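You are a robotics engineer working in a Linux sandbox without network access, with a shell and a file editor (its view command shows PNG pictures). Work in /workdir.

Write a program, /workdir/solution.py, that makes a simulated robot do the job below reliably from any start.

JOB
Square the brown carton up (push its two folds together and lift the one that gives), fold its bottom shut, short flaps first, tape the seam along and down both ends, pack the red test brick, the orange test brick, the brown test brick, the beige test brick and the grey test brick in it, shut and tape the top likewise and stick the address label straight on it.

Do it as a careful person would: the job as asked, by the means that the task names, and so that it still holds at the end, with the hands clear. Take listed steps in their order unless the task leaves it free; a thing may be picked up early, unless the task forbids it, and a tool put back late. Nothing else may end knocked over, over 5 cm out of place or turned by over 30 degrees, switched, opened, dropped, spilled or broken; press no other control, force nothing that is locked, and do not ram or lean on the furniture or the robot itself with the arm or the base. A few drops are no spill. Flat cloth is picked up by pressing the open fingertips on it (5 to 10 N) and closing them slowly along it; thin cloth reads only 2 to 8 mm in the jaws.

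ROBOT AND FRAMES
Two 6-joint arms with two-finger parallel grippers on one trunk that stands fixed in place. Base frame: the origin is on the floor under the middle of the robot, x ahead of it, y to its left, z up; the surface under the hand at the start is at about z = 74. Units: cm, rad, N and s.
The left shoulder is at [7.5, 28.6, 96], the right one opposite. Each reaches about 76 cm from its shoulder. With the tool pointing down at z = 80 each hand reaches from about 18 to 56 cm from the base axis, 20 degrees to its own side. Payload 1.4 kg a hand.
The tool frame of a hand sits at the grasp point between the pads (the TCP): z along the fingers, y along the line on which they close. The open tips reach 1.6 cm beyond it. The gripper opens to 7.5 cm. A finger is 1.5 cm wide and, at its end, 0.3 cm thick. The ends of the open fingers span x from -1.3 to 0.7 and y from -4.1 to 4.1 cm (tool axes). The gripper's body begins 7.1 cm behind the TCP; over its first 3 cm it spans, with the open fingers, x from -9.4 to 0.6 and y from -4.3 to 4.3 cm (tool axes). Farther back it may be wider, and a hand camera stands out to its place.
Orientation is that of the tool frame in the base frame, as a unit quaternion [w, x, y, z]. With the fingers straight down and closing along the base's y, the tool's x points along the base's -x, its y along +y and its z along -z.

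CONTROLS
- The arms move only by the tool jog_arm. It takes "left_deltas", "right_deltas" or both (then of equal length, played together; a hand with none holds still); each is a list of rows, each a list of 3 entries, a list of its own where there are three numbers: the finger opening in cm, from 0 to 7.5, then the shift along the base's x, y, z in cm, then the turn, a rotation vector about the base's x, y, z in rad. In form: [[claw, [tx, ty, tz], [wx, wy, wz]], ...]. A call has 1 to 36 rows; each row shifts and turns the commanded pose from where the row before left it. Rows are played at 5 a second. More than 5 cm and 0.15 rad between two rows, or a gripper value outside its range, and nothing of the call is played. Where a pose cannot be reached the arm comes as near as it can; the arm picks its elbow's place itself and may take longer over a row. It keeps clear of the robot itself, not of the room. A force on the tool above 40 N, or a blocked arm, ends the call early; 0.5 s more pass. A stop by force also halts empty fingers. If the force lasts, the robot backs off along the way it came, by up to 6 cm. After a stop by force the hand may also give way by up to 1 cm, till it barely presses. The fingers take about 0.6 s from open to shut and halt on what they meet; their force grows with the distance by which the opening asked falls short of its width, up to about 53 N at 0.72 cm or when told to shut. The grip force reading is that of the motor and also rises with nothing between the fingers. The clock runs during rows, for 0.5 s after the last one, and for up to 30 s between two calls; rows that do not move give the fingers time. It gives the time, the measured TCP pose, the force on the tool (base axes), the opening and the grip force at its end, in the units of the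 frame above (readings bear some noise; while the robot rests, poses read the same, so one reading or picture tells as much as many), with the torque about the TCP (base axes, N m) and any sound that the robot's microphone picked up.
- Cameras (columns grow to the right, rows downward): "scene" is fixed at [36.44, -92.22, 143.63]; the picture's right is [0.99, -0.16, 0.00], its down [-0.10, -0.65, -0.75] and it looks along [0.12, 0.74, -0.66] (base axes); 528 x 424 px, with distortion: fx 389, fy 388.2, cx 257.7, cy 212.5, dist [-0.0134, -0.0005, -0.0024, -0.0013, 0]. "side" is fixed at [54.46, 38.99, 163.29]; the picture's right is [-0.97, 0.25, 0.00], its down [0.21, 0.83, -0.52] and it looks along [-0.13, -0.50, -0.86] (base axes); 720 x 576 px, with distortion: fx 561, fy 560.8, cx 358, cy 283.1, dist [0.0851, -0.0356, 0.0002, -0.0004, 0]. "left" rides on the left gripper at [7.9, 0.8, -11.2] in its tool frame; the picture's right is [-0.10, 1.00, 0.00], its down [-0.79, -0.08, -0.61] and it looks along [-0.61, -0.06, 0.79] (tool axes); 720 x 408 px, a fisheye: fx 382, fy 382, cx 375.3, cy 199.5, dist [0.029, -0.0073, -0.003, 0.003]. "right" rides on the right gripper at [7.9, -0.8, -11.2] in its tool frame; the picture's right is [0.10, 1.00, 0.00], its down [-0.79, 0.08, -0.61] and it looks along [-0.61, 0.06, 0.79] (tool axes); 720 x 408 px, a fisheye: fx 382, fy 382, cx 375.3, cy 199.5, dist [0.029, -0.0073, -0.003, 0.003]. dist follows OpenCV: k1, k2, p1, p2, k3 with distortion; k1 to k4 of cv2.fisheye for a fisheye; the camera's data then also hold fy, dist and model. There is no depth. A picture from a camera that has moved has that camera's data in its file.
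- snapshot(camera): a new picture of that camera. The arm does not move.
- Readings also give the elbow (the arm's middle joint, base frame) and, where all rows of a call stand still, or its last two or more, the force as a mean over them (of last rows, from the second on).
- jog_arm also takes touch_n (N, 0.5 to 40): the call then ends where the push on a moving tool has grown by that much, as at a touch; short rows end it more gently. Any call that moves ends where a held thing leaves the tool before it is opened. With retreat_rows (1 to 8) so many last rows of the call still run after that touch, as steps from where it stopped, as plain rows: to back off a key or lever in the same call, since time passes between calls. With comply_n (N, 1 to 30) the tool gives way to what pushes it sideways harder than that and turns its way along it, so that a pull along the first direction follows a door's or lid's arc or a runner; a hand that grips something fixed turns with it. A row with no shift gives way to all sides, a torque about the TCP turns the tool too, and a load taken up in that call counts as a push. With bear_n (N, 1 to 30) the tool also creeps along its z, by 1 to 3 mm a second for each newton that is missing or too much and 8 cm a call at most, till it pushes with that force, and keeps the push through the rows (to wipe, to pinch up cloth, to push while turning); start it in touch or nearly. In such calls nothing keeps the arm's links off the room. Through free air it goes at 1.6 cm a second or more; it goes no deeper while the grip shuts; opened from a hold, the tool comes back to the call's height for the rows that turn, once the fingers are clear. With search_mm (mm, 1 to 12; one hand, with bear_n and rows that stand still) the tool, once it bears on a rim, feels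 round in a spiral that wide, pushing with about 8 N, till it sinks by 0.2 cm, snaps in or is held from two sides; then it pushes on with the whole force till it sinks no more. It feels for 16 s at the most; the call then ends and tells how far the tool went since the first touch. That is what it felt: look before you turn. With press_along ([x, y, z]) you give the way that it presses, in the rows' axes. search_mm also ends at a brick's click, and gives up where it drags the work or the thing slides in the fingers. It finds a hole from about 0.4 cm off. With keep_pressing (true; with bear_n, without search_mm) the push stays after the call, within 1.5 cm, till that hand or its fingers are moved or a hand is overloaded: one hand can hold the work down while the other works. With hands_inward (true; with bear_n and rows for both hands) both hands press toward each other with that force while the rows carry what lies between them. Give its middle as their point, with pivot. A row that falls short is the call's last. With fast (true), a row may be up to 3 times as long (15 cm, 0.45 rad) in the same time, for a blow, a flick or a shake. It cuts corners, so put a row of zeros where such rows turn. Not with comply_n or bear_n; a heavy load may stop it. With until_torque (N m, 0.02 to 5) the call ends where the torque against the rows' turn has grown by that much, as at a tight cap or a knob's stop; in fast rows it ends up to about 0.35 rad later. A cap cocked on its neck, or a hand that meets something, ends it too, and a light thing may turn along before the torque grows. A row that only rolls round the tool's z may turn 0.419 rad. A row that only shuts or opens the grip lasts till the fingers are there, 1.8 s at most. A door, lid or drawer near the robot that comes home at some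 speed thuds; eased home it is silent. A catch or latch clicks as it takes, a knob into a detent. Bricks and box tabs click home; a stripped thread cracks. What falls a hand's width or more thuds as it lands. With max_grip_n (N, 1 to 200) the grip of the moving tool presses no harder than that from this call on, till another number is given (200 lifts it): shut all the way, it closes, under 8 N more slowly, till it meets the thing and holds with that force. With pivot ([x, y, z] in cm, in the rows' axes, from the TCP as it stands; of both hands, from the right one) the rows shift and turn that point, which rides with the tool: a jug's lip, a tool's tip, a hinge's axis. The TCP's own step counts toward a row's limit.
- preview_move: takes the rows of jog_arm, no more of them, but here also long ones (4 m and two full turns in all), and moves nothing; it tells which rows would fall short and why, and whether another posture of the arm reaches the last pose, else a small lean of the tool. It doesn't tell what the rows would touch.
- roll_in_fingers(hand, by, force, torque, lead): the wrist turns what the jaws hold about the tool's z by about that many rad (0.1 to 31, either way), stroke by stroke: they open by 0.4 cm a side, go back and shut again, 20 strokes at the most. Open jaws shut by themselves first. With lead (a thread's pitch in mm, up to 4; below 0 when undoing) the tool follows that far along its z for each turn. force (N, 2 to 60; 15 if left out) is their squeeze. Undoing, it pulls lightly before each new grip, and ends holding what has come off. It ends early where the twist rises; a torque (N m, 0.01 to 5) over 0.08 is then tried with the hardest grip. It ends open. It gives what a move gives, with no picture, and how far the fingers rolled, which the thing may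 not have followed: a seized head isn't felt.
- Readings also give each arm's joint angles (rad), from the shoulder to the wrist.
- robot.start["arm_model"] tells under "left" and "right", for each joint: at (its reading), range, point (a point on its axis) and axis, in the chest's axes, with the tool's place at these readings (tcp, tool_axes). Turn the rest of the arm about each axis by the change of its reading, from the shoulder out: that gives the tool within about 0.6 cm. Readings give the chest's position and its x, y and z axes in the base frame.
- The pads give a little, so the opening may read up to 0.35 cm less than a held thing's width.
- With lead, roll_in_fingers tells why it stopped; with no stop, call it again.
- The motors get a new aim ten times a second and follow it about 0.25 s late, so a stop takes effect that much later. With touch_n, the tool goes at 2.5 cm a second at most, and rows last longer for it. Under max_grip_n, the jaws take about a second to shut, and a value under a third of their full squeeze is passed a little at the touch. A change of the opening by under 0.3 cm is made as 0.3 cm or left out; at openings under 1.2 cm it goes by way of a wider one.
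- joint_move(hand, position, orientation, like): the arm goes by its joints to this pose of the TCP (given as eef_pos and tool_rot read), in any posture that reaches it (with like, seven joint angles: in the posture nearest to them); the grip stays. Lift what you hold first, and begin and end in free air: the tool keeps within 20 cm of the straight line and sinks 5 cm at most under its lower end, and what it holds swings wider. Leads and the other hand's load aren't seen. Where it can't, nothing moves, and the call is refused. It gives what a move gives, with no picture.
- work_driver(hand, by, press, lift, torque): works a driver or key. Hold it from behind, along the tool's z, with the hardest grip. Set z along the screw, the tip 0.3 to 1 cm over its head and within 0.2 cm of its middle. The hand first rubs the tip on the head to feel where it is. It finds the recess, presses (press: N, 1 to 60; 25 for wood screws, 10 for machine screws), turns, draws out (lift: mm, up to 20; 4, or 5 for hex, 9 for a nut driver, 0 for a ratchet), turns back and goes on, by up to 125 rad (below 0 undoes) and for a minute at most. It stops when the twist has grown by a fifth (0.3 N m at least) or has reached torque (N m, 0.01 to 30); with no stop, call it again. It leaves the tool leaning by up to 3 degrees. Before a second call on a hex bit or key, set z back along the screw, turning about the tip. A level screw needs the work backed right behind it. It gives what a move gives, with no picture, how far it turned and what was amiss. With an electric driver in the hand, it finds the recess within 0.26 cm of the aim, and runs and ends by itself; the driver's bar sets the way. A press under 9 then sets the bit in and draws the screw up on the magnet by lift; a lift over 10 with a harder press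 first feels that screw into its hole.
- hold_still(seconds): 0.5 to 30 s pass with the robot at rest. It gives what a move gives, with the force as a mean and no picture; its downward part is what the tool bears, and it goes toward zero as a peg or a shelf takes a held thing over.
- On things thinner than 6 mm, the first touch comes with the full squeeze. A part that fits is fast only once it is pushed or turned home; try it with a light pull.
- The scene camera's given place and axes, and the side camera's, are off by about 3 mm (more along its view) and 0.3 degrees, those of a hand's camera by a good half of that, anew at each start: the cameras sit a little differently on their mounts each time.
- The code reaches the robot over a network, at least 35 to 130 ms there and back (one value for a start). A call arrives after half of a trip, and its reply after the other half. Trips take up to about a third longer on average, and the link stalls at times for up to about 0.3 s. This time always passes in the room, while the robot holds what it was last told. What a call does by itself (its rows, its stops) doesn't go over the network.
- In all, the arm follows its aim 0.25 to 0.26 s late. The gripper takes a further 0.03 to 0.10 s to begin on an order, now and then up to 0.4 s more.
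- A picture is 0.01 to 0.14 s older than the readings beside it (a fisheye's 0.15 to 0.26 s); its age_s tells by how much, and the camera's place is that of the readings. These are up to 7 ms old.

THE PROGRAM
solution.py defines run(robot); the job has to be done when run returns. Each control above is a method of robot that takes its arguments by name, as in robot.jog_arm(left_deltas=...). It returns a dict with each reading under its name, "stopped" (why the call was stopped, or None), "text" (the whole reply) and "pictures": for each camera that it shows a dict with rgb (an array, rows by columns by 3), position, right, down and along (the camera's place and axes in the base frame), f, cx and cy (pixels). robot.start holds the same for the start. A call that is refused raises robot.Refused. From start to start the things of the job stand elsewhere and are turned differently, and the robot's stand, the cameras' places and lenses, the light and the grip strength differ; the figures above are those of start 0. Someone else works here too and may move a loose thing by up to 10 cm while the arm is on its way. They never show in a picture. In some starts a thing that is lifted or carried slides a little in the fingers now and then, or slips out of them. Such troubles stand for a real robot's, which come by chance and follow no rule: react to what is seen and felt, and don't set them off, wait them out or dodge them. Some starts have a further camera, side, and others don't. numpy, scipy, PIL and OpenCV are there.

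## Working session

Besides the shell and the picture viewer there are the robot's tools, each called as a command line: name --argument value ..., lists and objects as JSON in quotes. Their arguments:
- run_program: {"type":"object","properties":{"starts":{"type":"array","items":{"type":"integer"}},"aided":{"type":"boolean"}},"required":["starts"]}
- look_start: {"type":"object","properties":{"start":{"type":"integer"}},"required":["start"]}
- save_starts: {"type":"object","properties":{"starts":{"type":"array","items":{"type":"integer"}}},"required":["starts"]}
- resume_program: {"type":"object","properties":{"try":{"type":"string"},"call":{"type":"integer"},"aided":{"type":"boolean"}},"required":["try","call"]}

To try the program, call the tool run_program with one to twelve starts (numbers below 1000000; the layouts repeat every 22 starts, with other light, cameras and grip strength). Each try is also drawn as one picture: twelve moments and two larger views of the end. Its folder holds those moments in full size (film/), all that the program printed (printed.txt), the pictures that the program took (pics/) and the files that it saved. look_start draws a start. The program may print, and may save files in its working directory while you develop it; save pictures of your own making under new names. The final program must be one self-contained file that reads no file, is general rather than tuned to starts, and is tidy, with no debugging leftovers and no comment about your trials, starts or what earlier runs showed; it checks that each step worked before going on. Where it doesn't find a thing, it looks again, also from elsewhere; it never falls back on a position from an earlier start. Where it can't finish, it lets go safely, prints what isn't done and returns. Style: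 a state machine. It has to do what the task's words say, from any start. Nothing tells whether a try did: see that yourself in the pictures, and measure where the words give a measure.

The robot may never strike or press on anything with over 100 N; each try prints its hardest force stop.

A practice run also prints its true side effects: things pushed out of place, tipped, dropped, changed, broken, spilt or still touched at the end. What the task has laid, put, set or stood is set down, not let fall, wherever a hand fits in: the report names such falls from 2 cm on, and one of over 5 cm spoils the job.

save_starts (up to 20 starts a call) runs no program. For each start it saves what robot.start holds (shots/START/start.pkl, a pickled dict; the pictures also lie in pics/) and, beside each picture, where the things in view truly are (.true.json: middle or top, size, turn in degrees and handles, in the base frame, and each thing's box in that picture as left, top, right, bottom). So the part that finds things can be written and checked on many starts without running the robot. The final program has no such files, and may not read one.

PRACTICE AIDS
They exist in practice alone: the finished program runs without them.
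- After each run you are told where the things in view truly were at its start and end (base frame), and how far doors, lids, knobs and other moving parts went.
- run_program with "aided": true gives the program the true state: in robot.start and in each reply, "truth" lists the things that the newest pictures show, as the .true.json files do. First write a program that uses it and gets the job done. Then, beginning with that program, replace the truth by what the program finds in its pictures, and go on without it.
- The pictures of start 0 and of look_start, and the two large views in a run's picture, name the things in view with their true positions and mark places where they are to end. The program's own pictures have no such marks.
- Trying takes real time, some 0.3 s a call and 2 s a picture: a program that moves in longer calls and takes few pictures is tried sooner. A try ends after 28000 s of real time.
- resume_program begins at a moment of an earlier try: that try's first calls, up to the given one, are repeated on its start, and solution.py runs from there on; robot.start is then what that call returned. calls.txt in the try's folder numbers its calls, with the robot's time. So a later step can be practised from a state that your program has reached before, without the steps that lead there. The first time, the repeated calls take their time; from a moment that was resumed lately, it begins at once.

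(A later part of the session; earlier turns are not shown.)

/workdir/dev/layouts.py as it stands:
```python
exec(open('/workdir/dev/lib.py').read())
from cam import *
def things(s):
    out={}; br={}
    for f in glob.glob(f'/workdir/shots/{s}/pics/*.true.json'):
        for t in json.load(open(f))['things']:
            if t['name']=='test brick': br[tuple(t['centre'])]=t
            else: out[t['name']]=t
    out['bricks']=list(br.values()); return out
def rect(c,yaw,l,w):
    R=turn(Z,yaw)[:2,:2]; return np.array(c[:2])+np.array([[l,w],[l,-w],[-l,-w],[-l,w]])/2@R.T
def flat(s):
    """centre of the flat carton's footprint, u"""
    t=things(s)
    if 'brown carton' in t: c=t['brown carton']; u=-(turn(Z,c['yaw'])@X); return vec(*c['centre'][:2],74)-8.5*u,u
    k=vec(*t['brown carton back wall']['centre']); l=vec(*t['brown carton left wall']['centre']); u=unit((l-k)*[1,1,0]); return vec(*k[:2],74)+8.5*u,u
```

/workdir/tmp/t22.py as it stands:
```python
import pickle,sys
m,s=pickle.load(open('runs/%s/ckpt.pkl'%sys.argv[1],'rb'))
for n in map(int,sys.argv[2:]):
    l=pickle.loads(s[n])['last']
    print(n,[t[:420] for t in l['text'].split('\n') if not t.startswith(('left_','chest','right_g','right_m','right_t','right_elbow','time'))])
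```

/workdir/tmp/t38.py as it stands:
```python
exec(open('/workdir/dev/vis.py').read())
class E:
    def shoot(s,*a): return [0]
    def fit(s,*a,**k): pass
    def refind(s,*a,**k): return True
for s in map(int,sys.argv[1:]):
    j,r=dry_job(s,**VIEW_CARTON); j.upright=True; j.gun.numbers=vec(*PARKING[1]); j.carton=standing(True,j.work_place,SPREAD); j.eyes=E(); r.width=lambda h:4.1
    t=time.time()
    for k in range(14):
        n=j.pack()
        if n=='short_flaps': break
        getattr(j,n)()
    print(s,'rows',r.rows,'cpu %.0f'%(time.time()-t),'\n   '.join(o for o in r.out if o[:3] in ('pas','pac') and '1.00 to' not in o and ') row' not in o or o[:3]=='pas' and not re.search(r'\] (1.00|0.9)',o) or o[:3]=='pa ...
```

```bash
cd /workdir; cat src/a_base.py src/b_rig.py src/c_clear.py
```

```text
import itertools
import math
import re
from collections import Counter
from contextlib import suppress
from functools import lru_cache, partial

import cv2
import numpy as np
from scipy.optimize import least_squares
from scipy.spatial.transform import Rotation

X, Y, Z = np.eye(3)
HANDS = ("left", "right")
OPEN = 7.5
TABLE = 74.0
TIP = np.array([0, 0, 1.6])


def vec(*v):
    return np.array(v, float)


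def unit(v):
    v = np.asarray(v, float)
    return v / np.linalg.norm(v)


def from_rotvec(v):
    return cv2.Rodrigues(np.array(v, float))[0]


def rotvec(R):
    return Rotation.from_matrix(R).as_rotvec()


def turn(axis, degrees):
    """Rotation matrix about an axis."""
    return from_rotvec(unit(axis) * math.radians(degrees))


def frame(z, x_hint):
    """Tool axes with the fingers along z and the camera's side towards x_hint."""
    z = unit(z)
    x = unit(np.asarray(x_hint, float) - z * np.dot(x_hint, z))
    return np.column_stack([x, np.cross(z, x), z])


def wrap(degrees, period=360.0):
    return (degrees + period / 2) % period - period / 2


class Pose:
    """A place and axes; a * b chains two poses, a(points) maps points."""

    def __init__(self, p=(0, 0, 0), R=None):
        self.p = np.array(p, float)
        self.R = np.eye(3) if R is None else np.array(R, float)

    def __mul__(self, other):
        return Pose(self.p + self.R @ other.p, self.R @ other.R)

    def __call__(self, points):
        return np.asarray(points, float) @ self.R.T + self.p

    def inv(self):
        return Pose(-self.R.T @ self.p, self.R.T)

    def shifted(self, d):
        return Pose(self.p + np.asarray(d, float), self.R)

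    def turned(self, R, about=None):
        about = self.p if about is None else np.asarray(about, float)
        return Pose(about + R @ (self.p - about), R @ self.R)

    def towards(self, other, t):
        return Pose(self.p + t * (other.p - self.p), from_rotvec(t * rotvec(other.R @ self.R.T)) @ self.R)

    def gap(self, other):
        """Distance in cm and angle in degrees to another pose."""
        return np.linalg.norm(other.p - self.p), math.degrees(np.linalg.norm(rotvec(other.R @ self.R.T)))


class Arm:
    """The six joints of one arm in closed form; the left arm mirrors the right."""

    LIMITS = np.array([[-148, 173], [-88, 118], [14, 175], [-88, 88], [2, 178], [-118, 118]], float)
    RESERVE = np.array([[3, -3], [3, -3], [12, -3], [3, -3], [3, -3], [3, -3]], float)
    SPRINGS = np.radians([8000, 8000, 8000, 1000, 1000, 1000])  # N cm per degree
    UPPER, FORE, FORE_TILT, WRIST, HAND, OFFSET = 26.4, 25.22, 13.76, 7.4, 16.63, 4.4

    def __init__(self, hand, error=np.zeros(9)):
        self.sign = 1 if hand == "right" else -1
        self.calibrate(error)

    def calibrate(self, error):
        """error holds the degrees by which each joint stands beyond its reading, then the tool's shift in mid reach."""
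        self.offsets = np.array(error[:6], float)
        self.limits = self.LIMITS + self.offsets[:, None]
        self.base = vec(6, -30 * self.sign, 96)
        middle = Pose((38, -18 * self.sign, 85), frame(-Z, -X))
        self.base = self.base + middle.p + error[6:9] - self.chain(self.solve(middle)[0] + self.offsets)[0].p

    def solve(self, pose):
        """Joint angles in degrees for a pose, and the reach left over in cm."""
        x, _, z = pose.R.T
        wrist = pose.p - self.OFFSET * x - self.HAND * z - self.base
        out = unit(vec(wrist[0], wrist[1], 0))
        pitch = math.atan2(-z[2], z @ out)
        yaw = math.asin(np.clip(z @ np.cross(Z, out), -1, 1))
        under = -math.sin(pitch) * out - math.cos(pitch) * Z
        roll = math.atan2(np.cross(under, x) @ z, under @ x)
        r, h = wrist @ out - 2 - self.WRIST * math.cos(pitch), wrist[2] + self.WRIST * math.sin(pitch)
        span = math.hypot(r, h)
        bend = math.acos(np.clip((span ** 2 - self.UPPER ** 2 - self.FORE ** 2) / (2 * self.UPPER * self.FORE), -1, 1))
        lean = math.atan2(r, h) - math.atan2(self.FORE * math.sin(bend), self.UPPER + self.FORE * math.cos(bend))
        swing, lean, bend, pitch, yaw, roll = np.degrees([math.atan2(out[1], out[0]), lean, bend, pitch, yaw, roll])
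        elbow = bend + self.FORE_TILT
        q = vec(self.sign * swing, lean, elbow, wrap(pitch - lean - elbow + 90), 90 - self.sign * yaw, self.sign * roll)
        return q, self.UPPER + self.FORE - span

    def chain(self, q):
        """The tool's pose at these joint angles, with each joint's axis and a point on it."""
        s = self.sign
        R, at = turn(Z, s * q[0]), self.base
        axes, points = [s * Z], [at]
        links = [(2 * X, Y, q[1]), (self.UPPER * Z, Y, q[2] - 90),
                 (self.FORE * (turn(Y, -self.FORE_TILT) @ X), Y, q[3]),
                 (self.WRIST * X, -s * Z, q[4] - 90), (0 * X, s * X, q[5])]
        for link, axis, angle in links:
            at = at + R @ link
            axes.append(R @ axis)
            points.append(at)
            R = R @ turn(axis, angle)
        tool = Pose(at, R) * Pose((self.HAND, 0, -self.OFFSET), frame(X, -Z))
        return tool, np.array(axes), np.array(points)

    def lean(self, pose, force, at=None):
        """The command under which the soft arm rests at a pose while it exerts a force at a point."""
        q, _ = self.solve(pose)
        tool, axes, points = self.chain(q)
        at = pose(TIP) if at is None else at
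        bent = self.chain(q + np.cross(axes, at - points) @ force / self.SPRINGS)[0]
        return bent * tool.inv() * pose

    def nearest(self, pose):
        """The pose itself if it is within reach, else one that keeps its fingertips and gives up some of its turn."""
        low, high = (self.limits + self.RESERVE).T
        q, spare = self.solve(pose)
        if spare > 0 and (low <= q).all() and (q <= high).all():
            return pose

        def miss(angles):
            tool = self.chain(angles)[0]
            return np.r_[tool(TIP) - pose(TIP), 4 * rotvec(tool.R @ pose.R.T)]

        return self.chain(least_squares(miss, np.clip(q, low + 0.1, high - 0.1), bounds=(low, high), max_nfev=25).x)[0]

    def swing(self, start, end):
        """The poses, one a row, on the way from one pose to another with every joint turning evenly."""
        a, b = (self.solve(self.nearest(pose))[0] for pose in (start, end))
        count = max(1, math.ceil(np.abs(b - a).max() / 6))
        return [self.chain(a + (i + 1) / count * (b - a))[0] for i in range(count)]

    def margin(self, *poses):
        """Degrees to the nearest joint limit over these poses; a cm of spare reach counts as ten."""
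        worst = np.inf
        for pose in poses:
            q, spare = self.solve(pose)
            worst = min(worst, (q - self.limits[:, 0]).min(), (self.limits[:, 1] - q).min(), 10 * spare)
        return worst


ARMS = {hand: Arm(hand) for hand in HANDS}  # as they truly are, once calibrated
NOMINAL = {hand: Arm(hand) for hand in HANDS}  # as the robot takes them to be


def tip(R, point):
    """The tool pose with these axes whose fingertips are at a point."""
    return Pose(np.asarray(point, float) - R @ TIP, R)


def heading(azimuth, dip, camera=-Z):
    """Tool axes with the fingers pointing along an azimuth and so many degrees below the horizon."""
    return frame(turn(Z, azimuth) @ turn(Y, dip) @ X, camera)


def plumb(ahead, left):
    """Tool axes with the camera to the left and the fingers pointing down, swung ahead and left by so many degrees."""
    return turn(Y, -ahead) @ turn(X, left) @ frame(-Z, Y)


def level(point, yaw):
    return Pose(point, turn(Z, yaw))


def yaw_of(pose):
    return math.degrees(math.atan2(pose.R[1, 0], pose.R[0, 0]))


def nudge(step):
    """A small pose from a shift in cm and a rotation vector in degrees."""
    return Pose(step[:3], from_rotvec(np.radians(step[3:6])))


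class Setback(Exception):
    """A step did not work out; the state named, or else the same one, is to be tried next."""

    def __init__(self, reason, state=None):
        super().__init__(reason)
        self.state = state


class Rig:
    """Both arms: keeps track of the poses aimed at and plays paths as rows, with the joints' friction made up for."""

    FRICTION = vec(0.27, 0.9, 0.35, 0.57, 0.47, 0.42)  # degrees by which each joint trails its command
    SAG = vec(0, 0.15, -0.8, 0, 0, 0)

    def __init__(self, robot):
        self.robot = robot
        self.last = robot.start
        self.aim = {h: self.pose(h) for h in HANDS}
        self.sent = {h: self.reading(h) for h in HANDS}
        self.drag = {h: np.zeros(6) for h in HANDS}
        self.claw = {h: OPEN for h in HANDS}
        self.heard, self.stops = Counter(), 0

    def reading(self, hand):
        w, x, y, z = self.last[hand + "_tool_rot"]
        return Pose(self.last[hand + "_eef_pos"], Rotation.from_quat([x, y, z, w]).as_matrix())

    def joints(self, hand):
        return np.degrees(np.delete(self.last[hand + "_joint angles"], 2))

    def pose(self, hand):
        return ARMS[hand].chain(self.joints(hand) + ARMS[hand].offsets)[0]

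    def calibrate(self, hand, error):
        arm = ARMS[hand]
        motors = arm.solve(self.aim[hand])[0] - arm.offsets
        arm.calibrate(error)
        self.aim[hand] = arm.chain(motors + arm.offsets)[0]

    def force(self, hand):
        return np.array(self.last.get(hand + "_mean force", self.last[hand + "_wrist_force"]))

    def width(self, hand):
        return self.last[hand + "_grip_width"]

    def commands(self, hand, poses):
        """What to command for these poses: each joint leads by its friction, in the way that it goes."""
        arm, out = ARMS[hand], []
        low, high = (arm.LIMITS + arm.RESERVE / 2).T
        before = arm.solve(self.aim[hand])[0]
        for pose in poses:
            q = arm.solve(pose)[0]
            self.drag[hand] = np.clip(self.drag[hand] + np.clip(3 * (q - before), -0.7, 0.7), -1, 1)
            motors = q - arm.offsets + self.drag[hand] * self.FRICTION + self.SAG
            out.append(NOMINAL[hand].chain(np.clip(motors, low, high))[0])
            before = q
        return out

    def even(self, paths):
        """The same paths, of one length and with every step that is too long for a row split up."""
        out, before = {h: [] for h in paths}, dict(self.aim)
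        for k in range(max(map(len, paths.values()))):
            step = {h: path[min(k, len(path) - 1)] for h, path in paths.items()}
            gaps = [before[h].gap(pose) for h, (pose, _) in step.items()]
            n = max(1, *(math.ceil(max(d / 3.6, a / 6.5)) for d, a in gaps))
            for h, (pose, claw) in step.items():
                out[h] += [(before[h].towards(pose, (i + 1) / n), claw) for i in range(n)]
                before[h] = pose
        return out

    def jog(self, paths):
        """One call with these rows. Gives the number of rows that were played."""
        sent = {h: self.commands(h, [pose for pose, _ in path]) for h, path in paths.items()}
        rows = {h + "_deltas": [[float(claw), (b.p - a.p).tolist(), rotvec(b.R @ a.R.T).tolist()]
                                for a, b, (_, claw) in zip([self.sent[h]] + sent[h], sent[h], path)] for h, path in paths.items()}
        try:
            self.last = self.robot.jog_arm(**rows)
        except self.robot.Refused as refusal:
            raise Setback(f"a move was refused: {refusal}") from refusal
        self.heard.update(re.findall(r"\w+", self.last.get("heard") or ""))
        ended = re.search(r"(?:out of reach.*?|stopped in )row (\d+)", self.last["text"])
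        played = min(int(ended[1]) if ended else np.inf, *map(len, paths.values()))
        for hand, path in paths.items():
            (self.aim[hand], self.claw[hand]), self.sent[hand] = path[played - 1], sent[hand][played - 1]
        return played

    def play(self, paths):
        """Plays, for each hand named, a list of (pose, opening), one a row. Tells whether all rows ran.

        It goes on after a row that falls just short, and after a stop because open fingers have lost touch with something.
        Any stop takes the push off both hands; that of a hand which was not at fault is built up again."""
        paths, ran = self.even({h: [(ARMS[h].nearest(pose), claw) for pose, claw in path] for h, path in paths.items()}), True
        for _ in range(12):
            count, idle = max(map(len, paths.values())), {h: self.reading(h) for h in HANDS if h not in paths}
            played = self.jog({h: path[:math.ceil(count / math.ceil(count / 36))] for h, path in paths.items()})
            text, paths = self.last["text"], {h: path[played:] for h, path in paths.items()}
            short = re.search(r"\(row \d+: (.*?); short by ([\d.]+) cm", text)
            if self.last["stopped"]:
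                parted = any(f"({h} hand): the held thing left" in text and self.claw[h] > 0 for h in HANDS)
                going = [h for h in HANDS if parted or (ran and h not in paths and f"({h} hand)" not in text)]
                paths, ran = {h: [(self.aim[h], self.claw[h]), *paths.get(h, [])] for h in going}, ran and parted
                self.aim, self.sent = {h: self.pose(h) for h in HANDS}, {h: idle.get(h) or self.reading(h) for h in HANDS}
                self.stops += 1
                if not paths:
                    return False
                paths = self.even(paths)
            elif "out of reach" in text and (not short or "meet" in short[1] or float(short[2]) > 1):
                return False
            elif played == count:
                return ran
        return False

    def move(self, speed=3.0, spin=6.0, rest=1, claws=None, **goals):
        """Takes the hands named through their poses in straight lines, in step with each other."""
        goals = {h: [g] if isinstance(g, Pose) else list(g) for h, g in goals.items()}
        claws = {**self.claw, **(claws or {})}
        paths = {h: [] for h in goals}
        here = dict(self.aim)
        for k in range(max(len(g) for g in goals.values())):
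            there = {h: g[min(k, len(g) - 1)] for h, g in goals.items()}
            gaps = [here[h].gap(there[h]) for h in goals]
            n = max(1, *(math.ceil(max(d / speed, a / spin) - 1e-6) for d, a in gaps))
            for h in goals:
                paths[h] += [(here[h].towards(there[h], (i + 1) / n), claws[h]) for i in range(n)]
            here = there
        return self.play({h: path + [path[-1]] * rest for h, path in paths.items()})

    def grip(self, hand, claw, rows=3):
        return self.play({hand: [(self.aim[hand], claw)] * rows})

    def wait(self, seconds):
        self.last = self.robot.hold_still(seconds=seconds)

    def glide(self, claws=None, **goals):
        """Takes the hands named through their poses with every joint turning evenly."""
        claws, paths = {**self.claw, **(claws or {})}, {}
        for hand, goal in goals.items():
            stops = [self.aim[hand], *([goal] if isinstance(goal, Pose) else goal)]
            poses = [pose for a, b in zip(stops, stops[1:]) for pose in ARMS[hand].swing(a, b)]
            paths[hand] = [(pose, claws[hand]) for pose in poses + poses[-1:]]
        return self.play(paths)

    def settle(self, within=0.35, **expected):
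        """In free air, corrects the command till the tools are read where they are expected."""
        expected = {hand: ARMS[hand].nearest(pose) for hand, pose in expected.items()}
        for _ in range(2):
            goals = {}
            for hand, pose in expected.items():
                distance, angle = self.pose(hand).gap(pose)
                if distance > within or angle > 2:
                    goals[hand] = self.aim[hand]
                    self.aim[hand] = self.pose(hand) * pose.inv() * self.aim[hand]
                    self.sent[hand] = self.commands(hand, [self.aim[hand]])[0]
            if not goals:
                break
            self.move(**goals, speed=1.5)



class Block:
    """An upright or tilted box that the hands keep clear of."""

    def __init__(self, pose, size):
        self.pose, self.half = pose, np.asarray(size, float) / 2

    def distance(self, points):
        q = np.abs(self.pose.inv()(points)) - self.half
        return np.linalg.norm(np.maximum(q, 0), axis=-1) + np.minimum(q.max(-1), 0)


def blocks_of(parts):
    """A block round each of a thing's parts."""
    return [Block(pose * Pose((prism.corners.min(0) + prism.corners.max(0)) / 2), np.ptp(prism.corners, axis=0)) for pose, prism in parts]


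@lru_cache(maxsize=64)
def finger_balls(opening):
    """Spheres (x, y, z, radius) in the tool frame that fill the two wedge-shaped fingers."""
    balls = []
    for t in np.linspace(0, 1, 9):
        r = 0.15 + 1.2 * t
        for x in np.linspace(0.7 - r, -1.3 - 8.1 * t + r, 2 + int(4 * t)):
            balls += [(x, side * (opening / 2 + r), 1.45 - 8.4 * t, r) for side in (1, -1)]
    return np.array(balls)


def arm_balls(hand, pose, opening):
    """Spheres in the base frame that fill the fingers, the hand, its camera, the wrist and the forearm."""
    arm = ARMS[hand]
    own = [(x, y, -8.6, 1.6) for x in (-7.9, -5.6, -3.2, -0.9) for y in (-2.8, 0, 2.8)]
    own += [(-4.4, 0, z, 3.1) for z in (-11.5, -14)]
    own += [(x, -0.1 * arm.sign * x, -11.8, 0.7) for x in np.linspace(0, 7, 6)] + [(8.6, -0.8 * arm.sign, -12.1, 2.0)]
    balls = np.vstack([finger_balls(opening), own])
    balls[:, :3] = pose(balls[:, :3])
    _, axes, at = arm.chain(arm.solve(pose)[0])
    up, fore = -arm.sign * axes[4], unit(turn(axes[2], arm.FORE_TILT) @ (at[3] - at[2]))
    rest = [(*at[4], 3.6), (*(at[4] + 4 * up), 3.4), (*(at[4] + 7.5 * up), 3.0), (*at[3], 4.0)]
    rest += [(*(at[3] - t * fore), 3.2) for t in np.linspace(4, 24, 6)]
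    rest += [(*(at[1] + t * (at[2] - at[1])), 4.2) for t in np.linspace(0, 1, 7)]
    return np.vstack([balls, rest])


def clearance(balls, blocks):
    """The least gap between spheres and blocks."""
    return min(((block.distance(balls[:, :3]) - balls[:, 3]).min() for block in blocks), default=np.inf)


def apart(balls, others):
    """The least gap between two sets of spheres."""
    return (np.linalg.norm(balls[:, None, :3] - others[:, :3], axis=2) - balls[:, 3:] - others[:, 3]).min()


PLATE = Block(Pose((3.5, 0, 87)), (27, 88, 5))  # the arms' own mounting plate


def ease(hand, *poses):
    """The least margin, in degrees, to the arm's limits; a cm of room to the robot's own body counts as five."""
    worst = ARMS[hand].margin(*poses)
    for pose in poses:
        balls = arm_balls(hand, pose, 3)
        worst = min(worst, 5 * min(apart(balls[:-13], balls[-7:]), clearance(balls[:-7], [PLATE]) - 1))
    return worst
```

```bash
cd /workdir; cat src/e_job.py; dev/ol 075_start247 220 "== pack t" | head -150
```

```text
def other(hand):
    return HANDS[hand == "left"]


def body_points(parts):
    """Spheres of no size along the edges of a thing's parts."""
    points = np.vstack([pose(prism.points[::2]) for pose, prism in parts])
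    return np.c_[points, np.zeros(len(points))]


VIEWS = (  # poses of the left and the right hand from which their cameras cover the table
    (Pose((33, 24, 100), heading(-5, 72)), Pose((33, -52, 100), heading(-15, 75))),
    (Pose((42, 28, 98), frame((0.2, -0.2, -1), Y)), Pose((44, -28, 98), frame((0.25, 0, -1), Y))),
    (Pose((42, 6, 98), frame((0.3, 0, -1), (-0.5, -1, 0))), Pose((38, -44, 97), heading(55, 62))),
    (Pose((40, 10, 97), heading(-72, 52)), Pose((28, -36, 97), heading(10, 52))),
)


REST = {"left": Pose((34, 20, 108), heading(-40, 40)), "right": Pose((28, -52, 108), heading(10, 40))}
ROOM = [Block(Pose((55, -20, TABLE - 5)), (66, 200, 10)), Block(Pose((83, 0, 90)), (20, 80, 40))]  # the table, the instruction card


class Bench:
    """What is known about the things on the table, and the ways of finding them."""

    def __init__(self, robot):
        self.robot, self.rig = robot, Rig(robot)
        self.eyes = Eyes(robot, self.rig)
        self.carton = self.gun = self.label = self.gun_grip = self.gun_home = self.work_place = None
        self.label_grip = self.label_along = self.brick_grip = self.errand = None
        self.bricks, self.packed = {}, {}  # the bricks on the table, and the rows of those in the carton
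        self.upright = self.holding = False  # whether the carton's top is up, and whether the left hand holds its flaps shut
        self.seams = 0
        self.visits, self.failures, self.tries, self.broken_off = Counter(), Counter(), 0, None
        self.loads = {hand: [] for hand in HANDS}  # the parts of what each hand holds, in its own frame

    def find_bricks(self, shots):
        for colour in BRICK_COLOURS:
            if colour not in self.bricks and colour not in self.packed:
                spots = self.eyes.spots(colour, shots, (22, 78, -25, 52), TABLE + 2.5, 4, 3)
                guesses = [Thing(partial(brick_shape, colour), (*spot, 0)) for spot in spots]
                found = self.eyes.best(guesses, shots, 3, 90, 0.75, self.carton.parts())
                if found and found.sure(20 * math.sqrt(len(shots))):
                    self.bricks[colour] = found

    def find_gun(self, shots, spin=60):
        spots = self.eyes.spots("plastic", shots, (28, 85, -92, -20), TABLE + 5.5, 5, 3)
        found = self.eyes.best([Thing(gun_shape, (*spot, 15)) for spot in spots], shots, 2.25, spin, 0.75, self.carton.parts())
        return found if found and found.sure(40) else None

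    def find_label(self, shots):
        spots = self.eyes.spots("white", shots, (46, 76, -15, 35), TABLE + LABEL_HEIGHT, 6, 4)
        found = self.eyes.best([Thing(label_shape, (*spot, 0)) for spot in spots], shots, 3, 50, 0.75)
        return found if found and found.sure(60, 0.7) else None

    def survey(self):
        """Looks at the table from several sides, finds everything and calibrates the arms on it."""
        rig, eyes = self.rig, self.eyes
        shots = [eyes.develop(name, picture) for name, picture in rig.last.get("pictures", {}).items() if name in eyes.errors]
        self.bricks = {}
        for left, right in VIEWS:
            lower = -2.0 * self.tries * Z
            rig.glide(left=left.shifted(lower), right=right.shifted(lower))
            rig.wait(0.5)
            shots += eyes.shoot("scene", *HANDS)
        fixed = [shot for shot in shots if shot.name not in HANDS]
        self.carton = eyes.best([Thing(flat_shape, (45, -17, 10))], fixed[-2:], 21, 32, 1.5)
        if not self.carton.sure(60):
            raise Setback("the carton was not found")
        self.find_bricks(fixed[:4])
        self.gun = self.find_gun(fixed[-2:])
        if not eyes.calibrate([t for t in (self.carton, self.gun, *self.bricks.values()) if t], shots):
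            raise Setback("the hands' cameras could not be matched with the table")
        self.bricks = {colour: thing for colour, thing in self.bricks.items() if thing.sure(150, 0.65)}
        self.find_bricks(shots)
        self.gun = self.gun if self.gun and self.gun.sure(150) else self.find_gun(shots)
        self.label = self.find_label(shots)
        if not self.gun or not self.label or len(self.bricks) < len(BRICK_COLOURS):
            raise Setback("not everything was found")

    def obstacles(self, *but):
        """Blocks for the bricks on the table and the label feeder."""
        blocks = [Block(on_table(t.numbers, BRICK[2] / 2), BRICK) for colour, t in self.bricks.items() if colour not in but]
        return blocks + [Block(on_table(self.label.numbers, FEEDER[2] / 2) * Pose(2.6 * X), FEEDER)]

    def surroundings(self):
        """Blocks for all that a hand has to keep clear of."""
        gun = [] if self.gun_grip else blocks_of(self.gun.parts()[:2] + self.gun.parts()[3:])
        return ROOM + self.obstacles() + gun + blocks_of(self.carton.parts())

    def balls(self, hand, pose, claw=None):
        """Spheres that fill an arm and what it holds."""
        balls = arm_balls(hand, pose, self.rig.claw[hand] if claw is None else claw)
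        if self.loads[hand]:
            balls = np.vstack([balls, body_points([(pose * place, prism) for place, prism in self.loads[hand]])])
        return balls

    def travel(self, hand, goal, claw=None):
        """Takes a hand to a pose by the plainest route that keeps clear of the things and of the other arm."""
        rig, blocks, start = self.rig, self.surroundings(), self.rig.aim[hand]
        claw = rig.claw[hand] if claw is None else claw
        others = self.balls(other(hand), rig.aim[other(hand)])

        @lru_cache(maxsize=None)
        def room(a, b):
            poses = ARMS[hand].swing(a, b)
            sweep = [self.balls(hand, pose, claw) for pose in poses]
            return min(clearance(np.vstack(sweep), blocks), min(apart(balls, others) for balls in sweep[::-2]) - 2, 0.8 * ease(hand, *poses[::-2]) + 1)

        leaving, arriving = ([[], *([end.shifted(rise * Z)] for rise in (6, 13, 20)), [(end * Pose(-7 * Z)).shifted(4 * Z)]] for end in (start, goal))
        routes = [a + via + b + [goal] for via in ([], [REST[hand]]) for a in leaving for b in arriving]
        enough, best = min(3.2 if self.loads[hand] else 2.5, room(goal, goal) - 0.2), (-np.inf, None)
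        for route in sorted(routes, key=len):
            gap = min(room(a, b) for a, b in zip([start] + route, route))
            if gap > best[0] + 0.2:
                best = (gap, route)
            if gap >= enough:
                break
        self.note("travel %s %.1f via %d" % (hand, best[0], len(best[1]) - 1), quiet=best[0] >= 1.5)
        if not rig.glide(claws={hand: claw}, **{hand: best[1]}) and rig.aim[hand].gap(ARMS[hand].nearest(goal))[0] > 2:
            raise Setback(f"the {hand} arm did not get through")

    def look(self, thing, *cameras, count=40, **options):
        """Fits a thing to new pictures from the cameras named, and if they don't show it, from all cameras."""
        shots = self.eyes.shoot(*cameras)
        if self.eyes.refind(thing, shots, count, **options):
            return True
        shots += self.eyes.shoot(*(name for name in self.eyes.errors if name not in cameras))
        return self.eyes.refind(thing, shots, count, **options)

    def approach(self, hand, thing, hover, claw, cameras=None, **options):
        """Takes a hand to its pose by a thing, hover(), and follows the thing if it is seen to lie elsewhere."""
        for _ in range(4):
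            pose = hover()
            self.travel(hand, pose, claw)
            self.rig.settle(**{hand: pose})
            if not self.look(thing, *(cameras or [hand]), **options):
                return False
            distance, angle = pose.gap(hover())
            if distance < 1.5 and angle < 8:
                return True
        return False
== pack t660 from #291 real 1243
   TRUE #291 pack red (-1, -18, 2.0, 0) row 0 1.00 carton [51.8, -27.3, 79.2] yaw -63.0 tilt 90
   look [(296, 'right')] ('red',) True 84/84 [ 41.1  -0.6 -19. ] moved [ 0.1 -0.  -0.1]
   TRUE #299 picked red w4.16 lw 88; carton [51.8, -27.3, 79.2] yaw -63.0 tilt 90
== put_brick t680 from #299 real 1267
   look [(302, 'right'), (303, 'scene')] (True,) True 178/234 [ 43.8 -32.   26.8  92.1   0.2   6.2   0.5   2.4] moved [-0.2  0.2 -0.2]
   TRUE #303 held [ 0.01  0.08 -0.65  0.08 -0.82  0.07] 57/58 lw 88; carton [51.8, -27.3, 79.2] yaw -63.0 tilt 90
   TRUE #306 down [ 5.4 -6.1 -6.9] carton [51.8, -27.3, 79.2] yaw -63.0 tilt 90
== pack t699 from #310 real 1299
   TRUE #311 pass orange left (-1, -30, 0, 0, 0) 0.80 to [ 41.   0. 340.] 1.00 carton [51.8, -27.3, 79.2] yaw -63.0 tilt 90
   look [(313, 'left')] ('orange',) True 66/66 [ 61.7  11.3 -19.3] moved [-0.3  0.1 -0.2]
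   TRUE #316 picked orange w4.20 carton [51.8, -27.3, 79.2] yaw -63.0 tilt 90
== set_brick t716 from #316 real 1322
== pack t729 from #323 real 1347
   TRUE #323 pack orange (-1, -18, 2.0, 0) row 0 1.00 lw 88; carton [51.8, -27.3, 79.2] yaw -63.0 tilt 90
   look [(328, 'right')] ('orange',) True 84/84 [ 41.2  -0.1 339.5] moved [ 0.2 -0.1 -0.5]
   TRUE #331 picked orange w4.16 lw 88; carton [51.8, -27.3, 79.2] yaw -63.0 tilt 90
== put_brick t748 from #331 real 1375
   look [(334, 'right'), (335, 'scene')] (True,) True 178/226 [ 43.7 -32.   26.8  92.1   0.2   6.2   0.6   2.2] moved [-0.   0.1  0. ]
   TRUE #335 held [ 0.1   0.1  -0.32 -0.27 -0.71  0.42] 52/56 lw 88; carton [51.8, -27.3, 79.2] yaw -63.0 tilt 90
   TRUE #338 down [ 0.6 -6.3 -7.7] carton [51.8, -27.3, 79.2] yaw -63.0 tilt 90
== pack t768 from #342 real 1416
   TRUE #342 pack brown (-1, -2, -2.4, 0) row 1 0.80 lw 88; carton [51.8, -27.3, 79.2] yaw -63.0 tilt 90
   look [(346, 'right')] ('brown',) True 56/56 [ 45.4 -11.    5.6] moved [-0.1  0.1 -0.4]
   TRUE #349 picked brown w4.20 lw 88; carton [51.8, -27.3, 79.2] yaw -63.0 tilt 90
== put_brick t780 from #349 real 1433
   look [(352, 'right'), (353, 'scene')] (True,) True 186/237 [ 43.9 -32.2  26.8  92.2   0.4   6.2   0.3   1.1] moved [ 0.1 -0.2  0.1]
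   TRUE #353 held [-0.04  0.07  0.31 -0.25 -6.48 -0.5 ] 46/51 lw 88; carton [51.8, -27.3, 79.2] yaw -63.0 tilt 90
   TRUE #356 down [ 4.   4.5 -7.3] lw 88; carton [51.8, -27.3, 79.2] yaw -63.0 tilt 90
== pack t798 from #360 real 1472
   TRUE #361 pass beige left (-1, 0, 0, 0, 0) 1.00 to [ 41.   0. 340.] 1.00 carton [51.8, -27.3, 79.2] yaw -63.0 tilt 90
   look [(365, 'left')] ('beige',) True 82/84 [ 49.5  12.7 -13. ] moved [-0.3  0.  -0.2]
   TRUE #368 picked beige w4.16 carton [51.8, -27.3, 79.2] yaw -63.0 tilt 90
== set_brick t816 from #368 real 1496
== pack t826 from #374 real 1509
   TRUE #374 pack beige (-1, -18, 2.0, 0) row 0 1.00 lw 88; carton [51.8, -27.3, 79.2] yaw -63.0 tilt 90
   look [(378, 'right')] ('beige',) True 84/84 [ 41.1  -0.1 340.7] moved [ 0.1 -0.1  0.7]
   TRUE #381 picked beige w4.16 lw 88; carton [51.8, -27.3, 79.2] yaw -63.0 tilt 90
== put_brick t844 from #381 real 1535
   look [(384, 'right'), (385, 'scene')] (True,) True 173/224 [ 43.7 -31.9  26.8  92.1   0.1   6.2   0.5   2.2] moved [-0.1  0.2 -0. ]
   TRUE #385 held [-0.05  0.09  0.04 -0.11 -0.45  0.25] 48/55 lw 88; carton [51.8, -27.3, 79.2] yaw -63.0 tilt 90
   TRUE #388 down [-4.2 -5.8 -7.6] carton [51.8, -27.3, 79.2] yaw -63.0 tilt 90
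== pack t864 from #392 real 1573
   TRUE #393 pass grey right (-1, -15, 0, 0, 16) 0.54 to [ 41.   0. 100.] 1.00 carton [51.8, -27.4, 79.2] yaw -63.0 tilt 90
   look [(397, 'right')] ('grey',) True 70/70 [54.6 -6.5 83.5] moved [ 0.  0. -0.]
   TRUE #400 picked grey w0.76 lw 88; carton [51.8, -27.4, 79.2] yaw -63.0 tilt 90
pack: the brick is not in the hand
== seek_bricks t897 from #405 real 1618
== pack t927 from #418 real 1656
   TRUE #419 pass grey right (-1, 30, -2.2, 14, 0) 0.45 to [ 41.   0. 160.] 1.00 lw 88; carton [51.8, -27.4, 79.2] yaw -63.0 tilt 90
   TRUE #419 travel right 1.3 via 1 lw 88; carton [51.8, -27.4, 79.2] yaw -63.0 tilt 90
   look [(421, 'right')] ('grey',) True 74/74 [ 54.2  -6.5 -96.4] moved [-0.5  0.   0.4]
   TRUE #424 picked grey w4.16 lw 88; carton [51.8, -27.4, 79.2] yaw -63.0 tilt 90
== set_brick t943 from #424 real 1675
   TRUE #424 travel right -3.5 via 1 lw 88; carton [51.8, -27.4, 79.2] yaw -63.0 tilt 90
set_brick: the right arm did not get through
== set_brick t962 from #428 real 1721
   TRUE #428 travel right 1.3 via 0 ktf 80; ftf -16; carton [47.2, -9.9, 79.1] yaw -4.0 tilt 82
== pack t973 from #435 real 1762
   TRUE #435 pack grey (1, 4, -2.4, 0) row 1 1.00 ktf 24; ftf -13; ltf -6; lw 88; carton [41.1, -6.9, 74.8] yaw 17.0 tilt 7
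   look [(441, 'right')] ('grey',) False 26/78 [ 41.   0. 160.] moved [0. 0. 0.]
   look [(441, 'right'), (442, 'scene'), (443, 'left')] ('grey',) False 11/37 [ 41.   0. 160.] moved [0. 0. 0.]
pack: the grey brick was not where it had been
== seek_bricks t1002 from #447 real 1854
seek_bricks: the grey brick was not found
== seek_bricks t1028 from #461 real 1900
seek_bricks: the grey brick was not found
== seek_bricks t1066 from #477 real 1941
seek_bricks: the grey brick was not found
== seek_bricks t1099 from #494 real 1980
seek_bricks: the grey brick was not found
== seek_bricks t1135 from #508 real 2020
seek_bricks: the grey brick was not found
== seek_bricks t1165 from #522 real 2056
seek_bricks: the grey brick was not found
== END seek_bricks #536
Gave up at seek_bricks. Not done: packing the grey brick, shutting and taping the top, sticking the label on, putting the tape gun back.
```

```bash
cd /workdir; python3 tmp/t22.py 075_start247 424 425 426 427 428 | cut -c1-700; cat dev/vis.py | head -120; cat tmp/t78.py
```

```text
424 ['right_eef_pos: [54.44, -9.55, 80.65]', 'right_wrist_force: [-0.9, -0.6, -4.2]', 'right_joint angles: [0.162, 1.119, 0.0, 0.995, 0.981, 1.03, 1.662]', "right joints allow a turn about the tool's z of: [0.349, -0.873]", 'stops so far: 1']
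425 ['right_eef_pos: [35.98, -47.9, 101.5]', 'right_wrist_force: [-4.7, 3.0, -4.8]', 'right_joint angles: [-0.707, 0.077, 0.0, 1.649, 1.126, 0.979, -1.213]', "right joints allow a turn about the tool's z of: [3.491, -0.698]", 'stops so far: 1']
426 ['right_eef_pos: [49.64, -13.08, 89.95]', 'right_wrist_force: [2.3, -6.5, 11.4]', 'right_joint angles: [0.576, 0.506, 0.0, 1.656, 0.635, 1.901, -1.581]', 'right hand out of reach, approached as far as the arm can: row 26 (row 26: the arm would meet the other arm; short by 1.0 cm and 0.035 rad)', "right joints allow a turn about the tool's z of: [0.0, -0.349]", 'stops so far: 1']
427 ['right_eef_pos: [49.63, -13.07, 89.95]', 'right_wrist_force: [1.8, -5.6, 10.8]', 'right_joint angles: [0.576, 0.506, 0.0, 1.656, 0.635, 1.899, -1.581]', "left joints allow a turn about the tool's z of: [0.698, 0.0]", 'stops so far: 1']
428 ['right_eef_pos: [49.63, -13.05, 89.94]', 'right_wrist_force: [1.5, -6.5, 11.3]', 'right_joint angles: [0.576, 0.506, 0.0, 1.656, 0.635, 1.899, -1.581]', "left joints allow a turn about the tool's z of: [0.175, -0.349]", 'stops so far: 1']
exec(open('/workdir/dev/layouts.py').read()); exec(open('/workdir/dev/dry.py').read().split('\n',1)[1])
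import time
class FakeRig:
    def __init__(s,q,w): s.q,s.w=q,w
    def joints(s,h): return np.array(s.q[h],float)
    def width(s,h): return s.w[h]
    def pose(s,h): return ARMS[h].chain(s.joints(h)+ARMS[h].offsets)[0]
class FakeRobot:
    start={'pictures':{'scene':0,'side':0,'left':0,'right':0}}
def picture(path):
    d=json.load(open(path[:-4]+'.json')); d['rgb']=cv2.imread(path)[...,::-1].copy(); return d
def start_eyes(s):
    st=pickle.load(open(f'/workdir/shots/{s}/start.pkl','rb')); rig=FakeRig({h:np.degrees(np.delete(st[h+'_joint angles'],2)) for h in HANDS},{h:7.5 for h in HANDS})
    for a in ARMS.values(): a.calibrate(np.zeros(9))
    e=Eyes(FakeRobot,rig); return e,{n:e.develop(n,st['pictures'][n]) for n in st['pictures']}
def overlay(shot,things,zoom=1,box=None,mask=True):
    im=shot.picture['rgb'][...,::-1].copy()
    if mask: im[shot.free<.5]=im[shot.free<.5]//2+np.uint8([60,0,60])
    x0,y0=0,0
    if box: x0,y0,x1,y1=box; im=im[y0:y1,x0:x1]
    im=cv2.resize(im,None,fx=zoom,fy=zoom,interpolation=cv2.INTER_CUBIC)
    allp=[t.parts() if hasattr(t,'parts') else t for t in things if t is not None]
    for i,parts in enumerate(allp):
        f=shot.edges(parts,[p for k,v in enumerate(allp) if k!=i for p in v],.3)
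        if f is None: continue
        owner,local,n,off,w=f; P=np.array([parts[o][0](l) for o,l in zip(owner,local)]); u=shot.project(P)
        for a,o,ww,sc in zip(u,off,w,shot.scale(P)):
            good=ww>.3 and abs(o)<2.2*math.hypot(.6,.1*sc)
            cv2.circle(im,(int((a[0]-x0+.5)*zoom),int((a[1]-y0+.5)*zoom)),1,(0,255,0) if good else (0,0,255),-1)
    return im
def sheet(ims,cols,path='/workdir/tmp/s.png'):
    h=max(i.shape[0] for i in ims); w=max(i.shape[1] for i in ims); ims=[cv2.copyMakeBorder(i,0,h-i.shape[0],0,w-i.shape[1],0) for i in ims]
    while len(ims)%cols: ims.append(np.zeros_like(ims[0]))
    cv2.imwrite(path,np.vstack([np.hstack(ims[i:i+cols]) for i in range(0,len(ims),cols)]))
def true_gun_numbers(t): return vec(*(vec(*t['handles'][0][:2])+turn(Z,t['yaw'])[:2,:2]@(12.95,2.6)),t['yaw'])
def true_flat(s):
    m,u=flat(s); c=m+8.5*u; return vec(c[0],c[1],math.degrees(math.atan2(u[1],u[0]))-90)
def true_things(s,e,shots):
    """Things at their true places; brick colours from the pictures."""
    tr=things(s); out=[Thing(flat_shape,true_flat(s))]
    for t in tr['bricks']:
        c=max(BRICK_COLOURS,key=lambda c:sum(sh.agreement(sh.probes(brick_shape(c,(*t['centre'][:2],t['yaw']))[:1],.8),np.zeros((1,3)))[0] for sh in shots))
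        out.append(Thing(partial(brick_shape,c),(*t['centre'][:2],t['yaw'])))
    return out
def load_survey(s,run=52):
    data=pickle.load(open(glob.glob(f'/workdir/runs/{run:03d}_start{s}/survey.pkl')[0],'rb'))
    for a in ARMS.values(): a.calibrate(np.zeros(9))
    rig=FakeRig(None,None); rig.calibrate=lambda h,e: ARMS[h].calibrate(e)
    e=Eyes(FakeRobot,rig); shots=[]; truth={}
    for name,p,q,w,t in data:
        p['rgb']=cv2.imdecode(p['png'],1); rig.q,rig.w=q,w; shots.append(e.develop(name,p))
        for x in (t['things'] if isinstance(t,dict) else t or []): truth[(x['name'],tuple(x.get('centre',())))]=x
    return e,shots,list(truth.values())
def true_survey(s):
    e,shots,tr=load_survey(s); e.errors,wb=pickle.load(open(f'/workdir/tmp/tcal{s}.pkl','rb'))
    for h in HANDS: ARMS[h].calibrate(e.errors[h][6:])
    for x,w in zip(shots,wb): x.wobble=w.copy(); x.pose=x.place(e.errors[x.name],x.wobble); x.mask_arms()
    return e,shots,tr
def layout(s):
    t=things(s); l=t['address label']; f=true_flat(s)
    bricks=[Block(level((*b['centre'],),b['yaw']),BRICK) for b in t['bricks']]
    feeder=Block(level((*l['centre'][:2],77.75),l['yaw']+90)*Pose((2.6,0,0)),(11.8,12,7.5))
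    return level((*f[:2],TABLE),f[2]),bricks,feeder

def dry_job(s,**k):
    j,r=dry(**k); t=things(s); l=t['address label']
    j.carton=Thing(flat_shape,true_flat(s)); j.gun=Thing(gun_shape,pickle.load(open('/workdir/tmp/guns.pkl','rb'))[s]); j.gun_home=j.gun.numbers.copy(); j.label=Thing(label_shape,(*l['centre'][:2],l['yaw']+90))
    j.bricks={c:Thing(partial(brick_shape,c),(*b['centre'][:2],b['yaw'])) for c,b in zip(BRICK_COLOURS,t['bricks'])}
    j.work_place=j.find_work_place(); j.look=lambda *a,**k: True; j.holds_gun=lambda: True; r.job=j; return j,r
_P=None
def fake_shot(hand,poses,w=7.5):
    global _P
    if _P is None: _P=pickle.load(open('/workdir/shots/4/start.pkl','rb'))['pictures']
    rig=FakeRig({h:NOMINAL[h].solve(poses[h])[0] for h in HANDS},{h:w for h in HANDS}); p=dict(_P[hand])
    if hand in HANDS:
        s=1 if hand=='left' else -1; C=poses[hand]*Pose((7.9,.8*s,-11.2),np.column_stack([(-.1*s,1,0),(-.79,-.08*s,-.61),(-.61,-.06*s,.79)]))
        p.update(position=C.p,right=C.R[:,0],down=C.R[:,1],along=C.R[:,2])
    x=Shot(hand,p,rig); x.pose=x.given; x.mask_arms(); return x
def visible(shot,parts):
    P=np.vstack([a(b.points) for a,b in parts]); return (shot.sample(shot.free,shot.project(P)[None])>.9).mean()

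def dry_standing(s,upright,dy=0):
    j,r=dry_job(s,**VIEW_CARTON); j.upright=upright; j.gun.numbers=vec(*PARKING[1]); r.width=lambda h:1
    j.carton=Thing(partial(standing_shape,upright),(*(j.work_place+(0,dy,0)),90,*SPREAD),(8,15,15,15,15))
    if upright: j.bricks={}
    return j,r
def names():
    n=len(finger_balls(0)); return ['fin']*n+['body']*12+['neck']*2+['stalk']*6+['cam']+['wr0','wr1','wr2','pitch']+['fore']*6+['upper']*7
def closest(L,R,wl=0,wr=0):
    a,b=arm_balls('left',L,wl),arm_balls('right',R,wr); d=np.linalg.norm(a[:,None,:3]-b[None,:,:3],axis=2)-a[:,None,3]-b[None,:,3]; i,k=np.unravel_index(d.argmin(),d.shape); N=names(); return '%.1f %s-%s'%(d.min(),N[i],N[k])

_H=open('/workdir/dev/harness.py').read(); _C=open('/workdir/dev/common.py').read(); exec(_C[_C.index('def freeze'):_C.index('def make_job')])
_CK={}
def state_at(run,n):
    if run not in _CK: _CK[run]=pickle.load(open(f'/workdir/runs/{run}/ckpt.pkl','rb'))[1]
    return pickle.loads(_CK[run][n])
def restore(run,n):
    st=state_at(run,n); j=Job.__new__(Job); j.__dict__.update(thaw(st['extra']['job']))
    for h in HANDS: ARMS[h].calibrate(st['extra']['arms'][h])
    rig=Rig.__new__(Rig); rig.last=st['last']; rig.claw=st['claw']; rig.aim={h:Pose(*st['aim'][h]) for h in HANDS}; j.rig=rig
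    e=Eyes.__new__(Eyes); e.rig=rig; e.fixed,e.errors,e.tints=st['extra']['eyes']; j.eyes=e; j.note=lambda *a,**k: print('   note',a[0]); return j
def pic_path(run,n):
    snaps=[int(l.split()[0]) for l in open(f'/workdir/runs/{run}/calls.txt') if 'snapshot' in l]
    pics=sorted(glob.glob(f'/workdir/runs/{run}/pics/*.png'),key=lambda p:int(p.split('/')[-1].split('_')[0]))
    return pics[snaps.index(n)-len(snaps)]
def shots_at(run,*ns):
    j=restore(run,ns[0]); out=[]
    for n in ns:
        p=pic_path(run,n); out.append(j.eyes.develop(p.split('_')[-1][:-4],picture(p)))
    return j,out

def spring_force(run,n,hand,at=None):
    """force at the fingertips from the joints' deflection, in the carton's frame"""
    j=restore(run,n); st=state_at(run,n); arm=NOMINAL[hand]; q=j.rig.joints(hand); cmd=arm.solve(Pose(*st['sent'][hand]))[0]-Rig.SAG
    tool,axes,pts=arm.chain(q); p=tool(TIP) if at is None else (tool*j.gun_grip.inv()).p; J=np.cross(axes,p-pts); dq=cmd-q
    w=1/(Rig.FRICTION*Arm.SPRINGS); F=np.linalg.lstsq(J*w[:,None],dq*Arm.SPRINGS*w,rcond=None)[0]
    return j.box.R.T@F, dq, Pose(*st['sent'][hand]).gap(j.rig.reading(hand)), j.box.R.T@j.rig.force(hand), j.box.inv()(j.rig.pose(hand)(TIP))
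exec(open('/workdir/tmp/t38.py').read().split('for s in')[0])
s=4
j,r=dry_job(s,**VIEW_CARTON); j.upright=True; j.gun.numbers=vec(*PARKING[1]); j.carton=standing(True,j.work_place,SPREAD); j.eyes=E(); r.width=lambda h:4.1
g=r.glide
def glide(claws=None,**k):
    if r.out and r.out[-1].startswith('travel right 0.3') and 'right' in k:
        stops=[r.aim['right'],*k['right']]; print(len(stops), r.out[-2]); r.out.append('x')
        for a,b in zip(stops,stops[1:]):
            for p in ARMS['right'].swing(a,b)[::2]:
                B=j.balls('right',p,claws['right']); d=[(clearance(B,[x]),i) for i,x in enumerate(j.surroundings())]; print('  ',p.p.round(1),'%.1f %d'%min(d),'ease %.1f'%ease('right',p),'%.1f'%apart(B,j.balls('left',r.aim['left'])))
        raise SystemExit
    return g(claws,**k)
r.glide=glide
for k in range(14): getattr(j,j.pack())()
```

```bash
cd /workdir; for r in 256 248 253 247; do echo "--- $r"; dev/ol 075_start$r 160 | grep -n -E "travel|did not get" | cut -c1-140; done
```

```text
--- 256
146:   TRUE #332 travel right 1.4 via 0 lw 88; carton [52.2, -20.6, 79.2] yaw -56.0 tilt 90
155:   TRUE #349 travel left 1.2 via 0 carton [52.2, -20.6, 79.2] yaw -56.0 tilt 90
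188:pack: the right arm did not get through
305:   TRUE #660 travel left 0.6 via 0 ktf 90; ftf 90; ltf 90; rtf 90; carton [53.2, -21.6, 79.2] yaw -57.0 tilt 90
309:   TRUE #671 travel right 0.6 via 0 ktf 90; ftf 90; ltf 90; lw 89; rtf 90; carton [53.2, -21.6, 79.2] yaw -57.0 tilt 90
--- 248
200:pack: the right arm did not get through
238:pack: the right arm did not get through
--- 253
119:put_brick: the right arm did not get through
--- 247
59:   TRUE #170 travel right 1.3 via 1 fbf 53; lw 88; rbf 88; carton [35.0, -36.9, 87.6] yaw -63.0 tilt 90
166:   TRUE #419 travel right 1.3 via 1 lw 88; carton [51.8, -27.4, 79.2] yaw -63.0 tilt 90
170:   TRUE #424 travel right -3.5 via 1 lw 88; carton [51.8, -27.4, 79.2] yaw -63.0 tilt 90
171:set_brick: the right arm did not get through
173:   TRUE #428 travel right 1.3 via 0 ktf 80; ftf -16; carton [47.2, -9.9, 79.1] yaw -4.0 tilt 82
```

```bash
cd /workdir; grep -h -o -E "travel (left|right) -?[0-9.]+ via [0-9]" runs/07[2-5]*/printed.txt | awk '$3<1.0' | sort | uniq -c | sort -k4 -n | head -40; python3 tmp/t22.py 075_start256 425 426 427 | cut -c1-600;  python3 tmp/t22.py 075_start248 469 470 471 556 557 558 | cut -c1-600; python3 tmp/t22.py 075_start253 263 264 265 266 | cut -c1-700
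```

```text
425 ['right_eef_pos: [30.08, -50.0, 103.93]', 'right_wrist_force: [2.0, -2.7, 0.6]', 'right_joint angles: [-0.96, 0.091, 0.0, 1.557, 1.422, 0.813, -1.412]', "left joints allow a turn about the tool's z of: [3.84, -0.349]"]
426 ['right_eef_pos: [30.07, -49.99, 103.93]', 'right_wrist_force: [1.5, -0.8, 0.4]', 'right_joint angles: [-0.96, 0.091, 0.0, 1.557, 1.422, 0.813, -1.412]', "left joints allow a turn about the tool's z of: [3.84, -0.349]"]
427 ['right_eef_pos: [30.07, -49.99, 103.93]', 'right_wrist_force: [2.0, -2.3, 0.2]', 'right_joint angles: [-0.96, 0.091, 0.0, 1.557, 1.422, 0.813, -1.412]', "left joints allow a turn about the tool's z of: [3.84, -0.349]"]
469 ['right_eef_pos: [48.43, -25.76, 78.21]', 'right_wrist_force: [-6.5, -1.9, 0.2]', 'right_joint angles: [0.113, 0.663, 0.0, 1.749, 0.487, 1.827, 1.009]', "right joints allow a turn about the tool's z of: [1.047, -3.142]", 'stops so far: 1']
470 ['right_eef_pos: [48.71, -24.9, 81.6]', 'right_wrist_force: [2.6, -0.1, -2.8]', 'right_joint angles: [0.134, 0.579, 0.0, 1.747, 0.534, 1.831, 1.023]', "right joints allow a turn about the tool's z of: [0.873, -3.142]", 'stops so far: 1']
471 ['right_eef_pos: [46.14, -22.43, 100.2]', 'right_wrist_force: [9.5, 1.5, 2.8]', 'right_joint angles: [0.145, 0.094, 0.0, 1.726, 0.768, 1.703, 1.089]', "right joints allow a turn about the tool's z of: [0.873, -3.316]", 'stops so far: 1']
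556 ['right_eef_pos: [30.78, -49.23, 104.22]', 'right_wrist_force: [1.3, -2.3, 0.8]', 'right_joint angles: [-0.92, 0.038, 0.0, 1.6, 1.379, 0.827, -1.499]', "left joints allow a turn about the tool's z of: [2.094, -2.094]", 'stops so far: 1']
557 ['right_eef_pos: [30.78, -49.23, 104.22]', 'right_wrist_force: [1.3, -1.4, 0.0]', 'right_joint angles: [-0.92, 0.038, 0.0, 1.6, 1.379, 0.827, -1.499]', "left joints allow a turn about the tool's z of: [2.094, -2.094]", 'stops so far: 1']
558 ['right_eef_pos: [30.77, -49.23, 104.22]', 'right_wrist_force: [1.1, -2.0, -0.6]', 'right_joint angles: [-0.92, 0.038, 0.0, 1.6, 1.379, 0.827, -1.499]', "left joints allow a turn about the tool's z of: [2.094, -2.094]", 'stops so far: 1']
263 ['right_eef_pos: [47.12, 4.93, 76.45]', 'right_wrist_force: [-1.2, -0.8, 2.3]', 'right_joint angles: [0.583, 1.243, 0.0, 0.763, 1.126, 1.422, 1.925]', "right joints allow a turn about the tool's z of: [0.0, -0.349]"]
264 ['right_eef_pos: [46.54, 4.17, 79.42]', 'right_wrist_force: [4.2, 2.6, -3.3]', 'right_joint angles: [0.581, 1.22, 0.0, 0.681, 1.274, 1.438, 1.925]', "right joints allow a turn about the tool's z of: [0.0, -0.175]"]
265 ['right_eef_pos: [47.11, 4.82, 96.48]', 'right_wrist_force: [-1.4, 0.5, -0.6]', 'right_joint angles: [0.576, 0.915, 0.0, 0.63, 1.403, 1.4, 1.983]', "right joints allow a turn about the tool's z of: [0.0, -0.175]", 'stopped in row 5 (right hand): the held thing left the tool; the commanded pose is now the measured one']
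266 ['right_eef_pos: [47.11, 4.82, 96.49]', 'right_wrist_force: [-1.2, -0.7, -0.8]', 'right_joint angles: [0.576, 0.915, 0.0, 0.63, 1.403, 1.4, 1.983]', "left joints allow a turn about the tool's z of: [0.524, -3.665]"]
```

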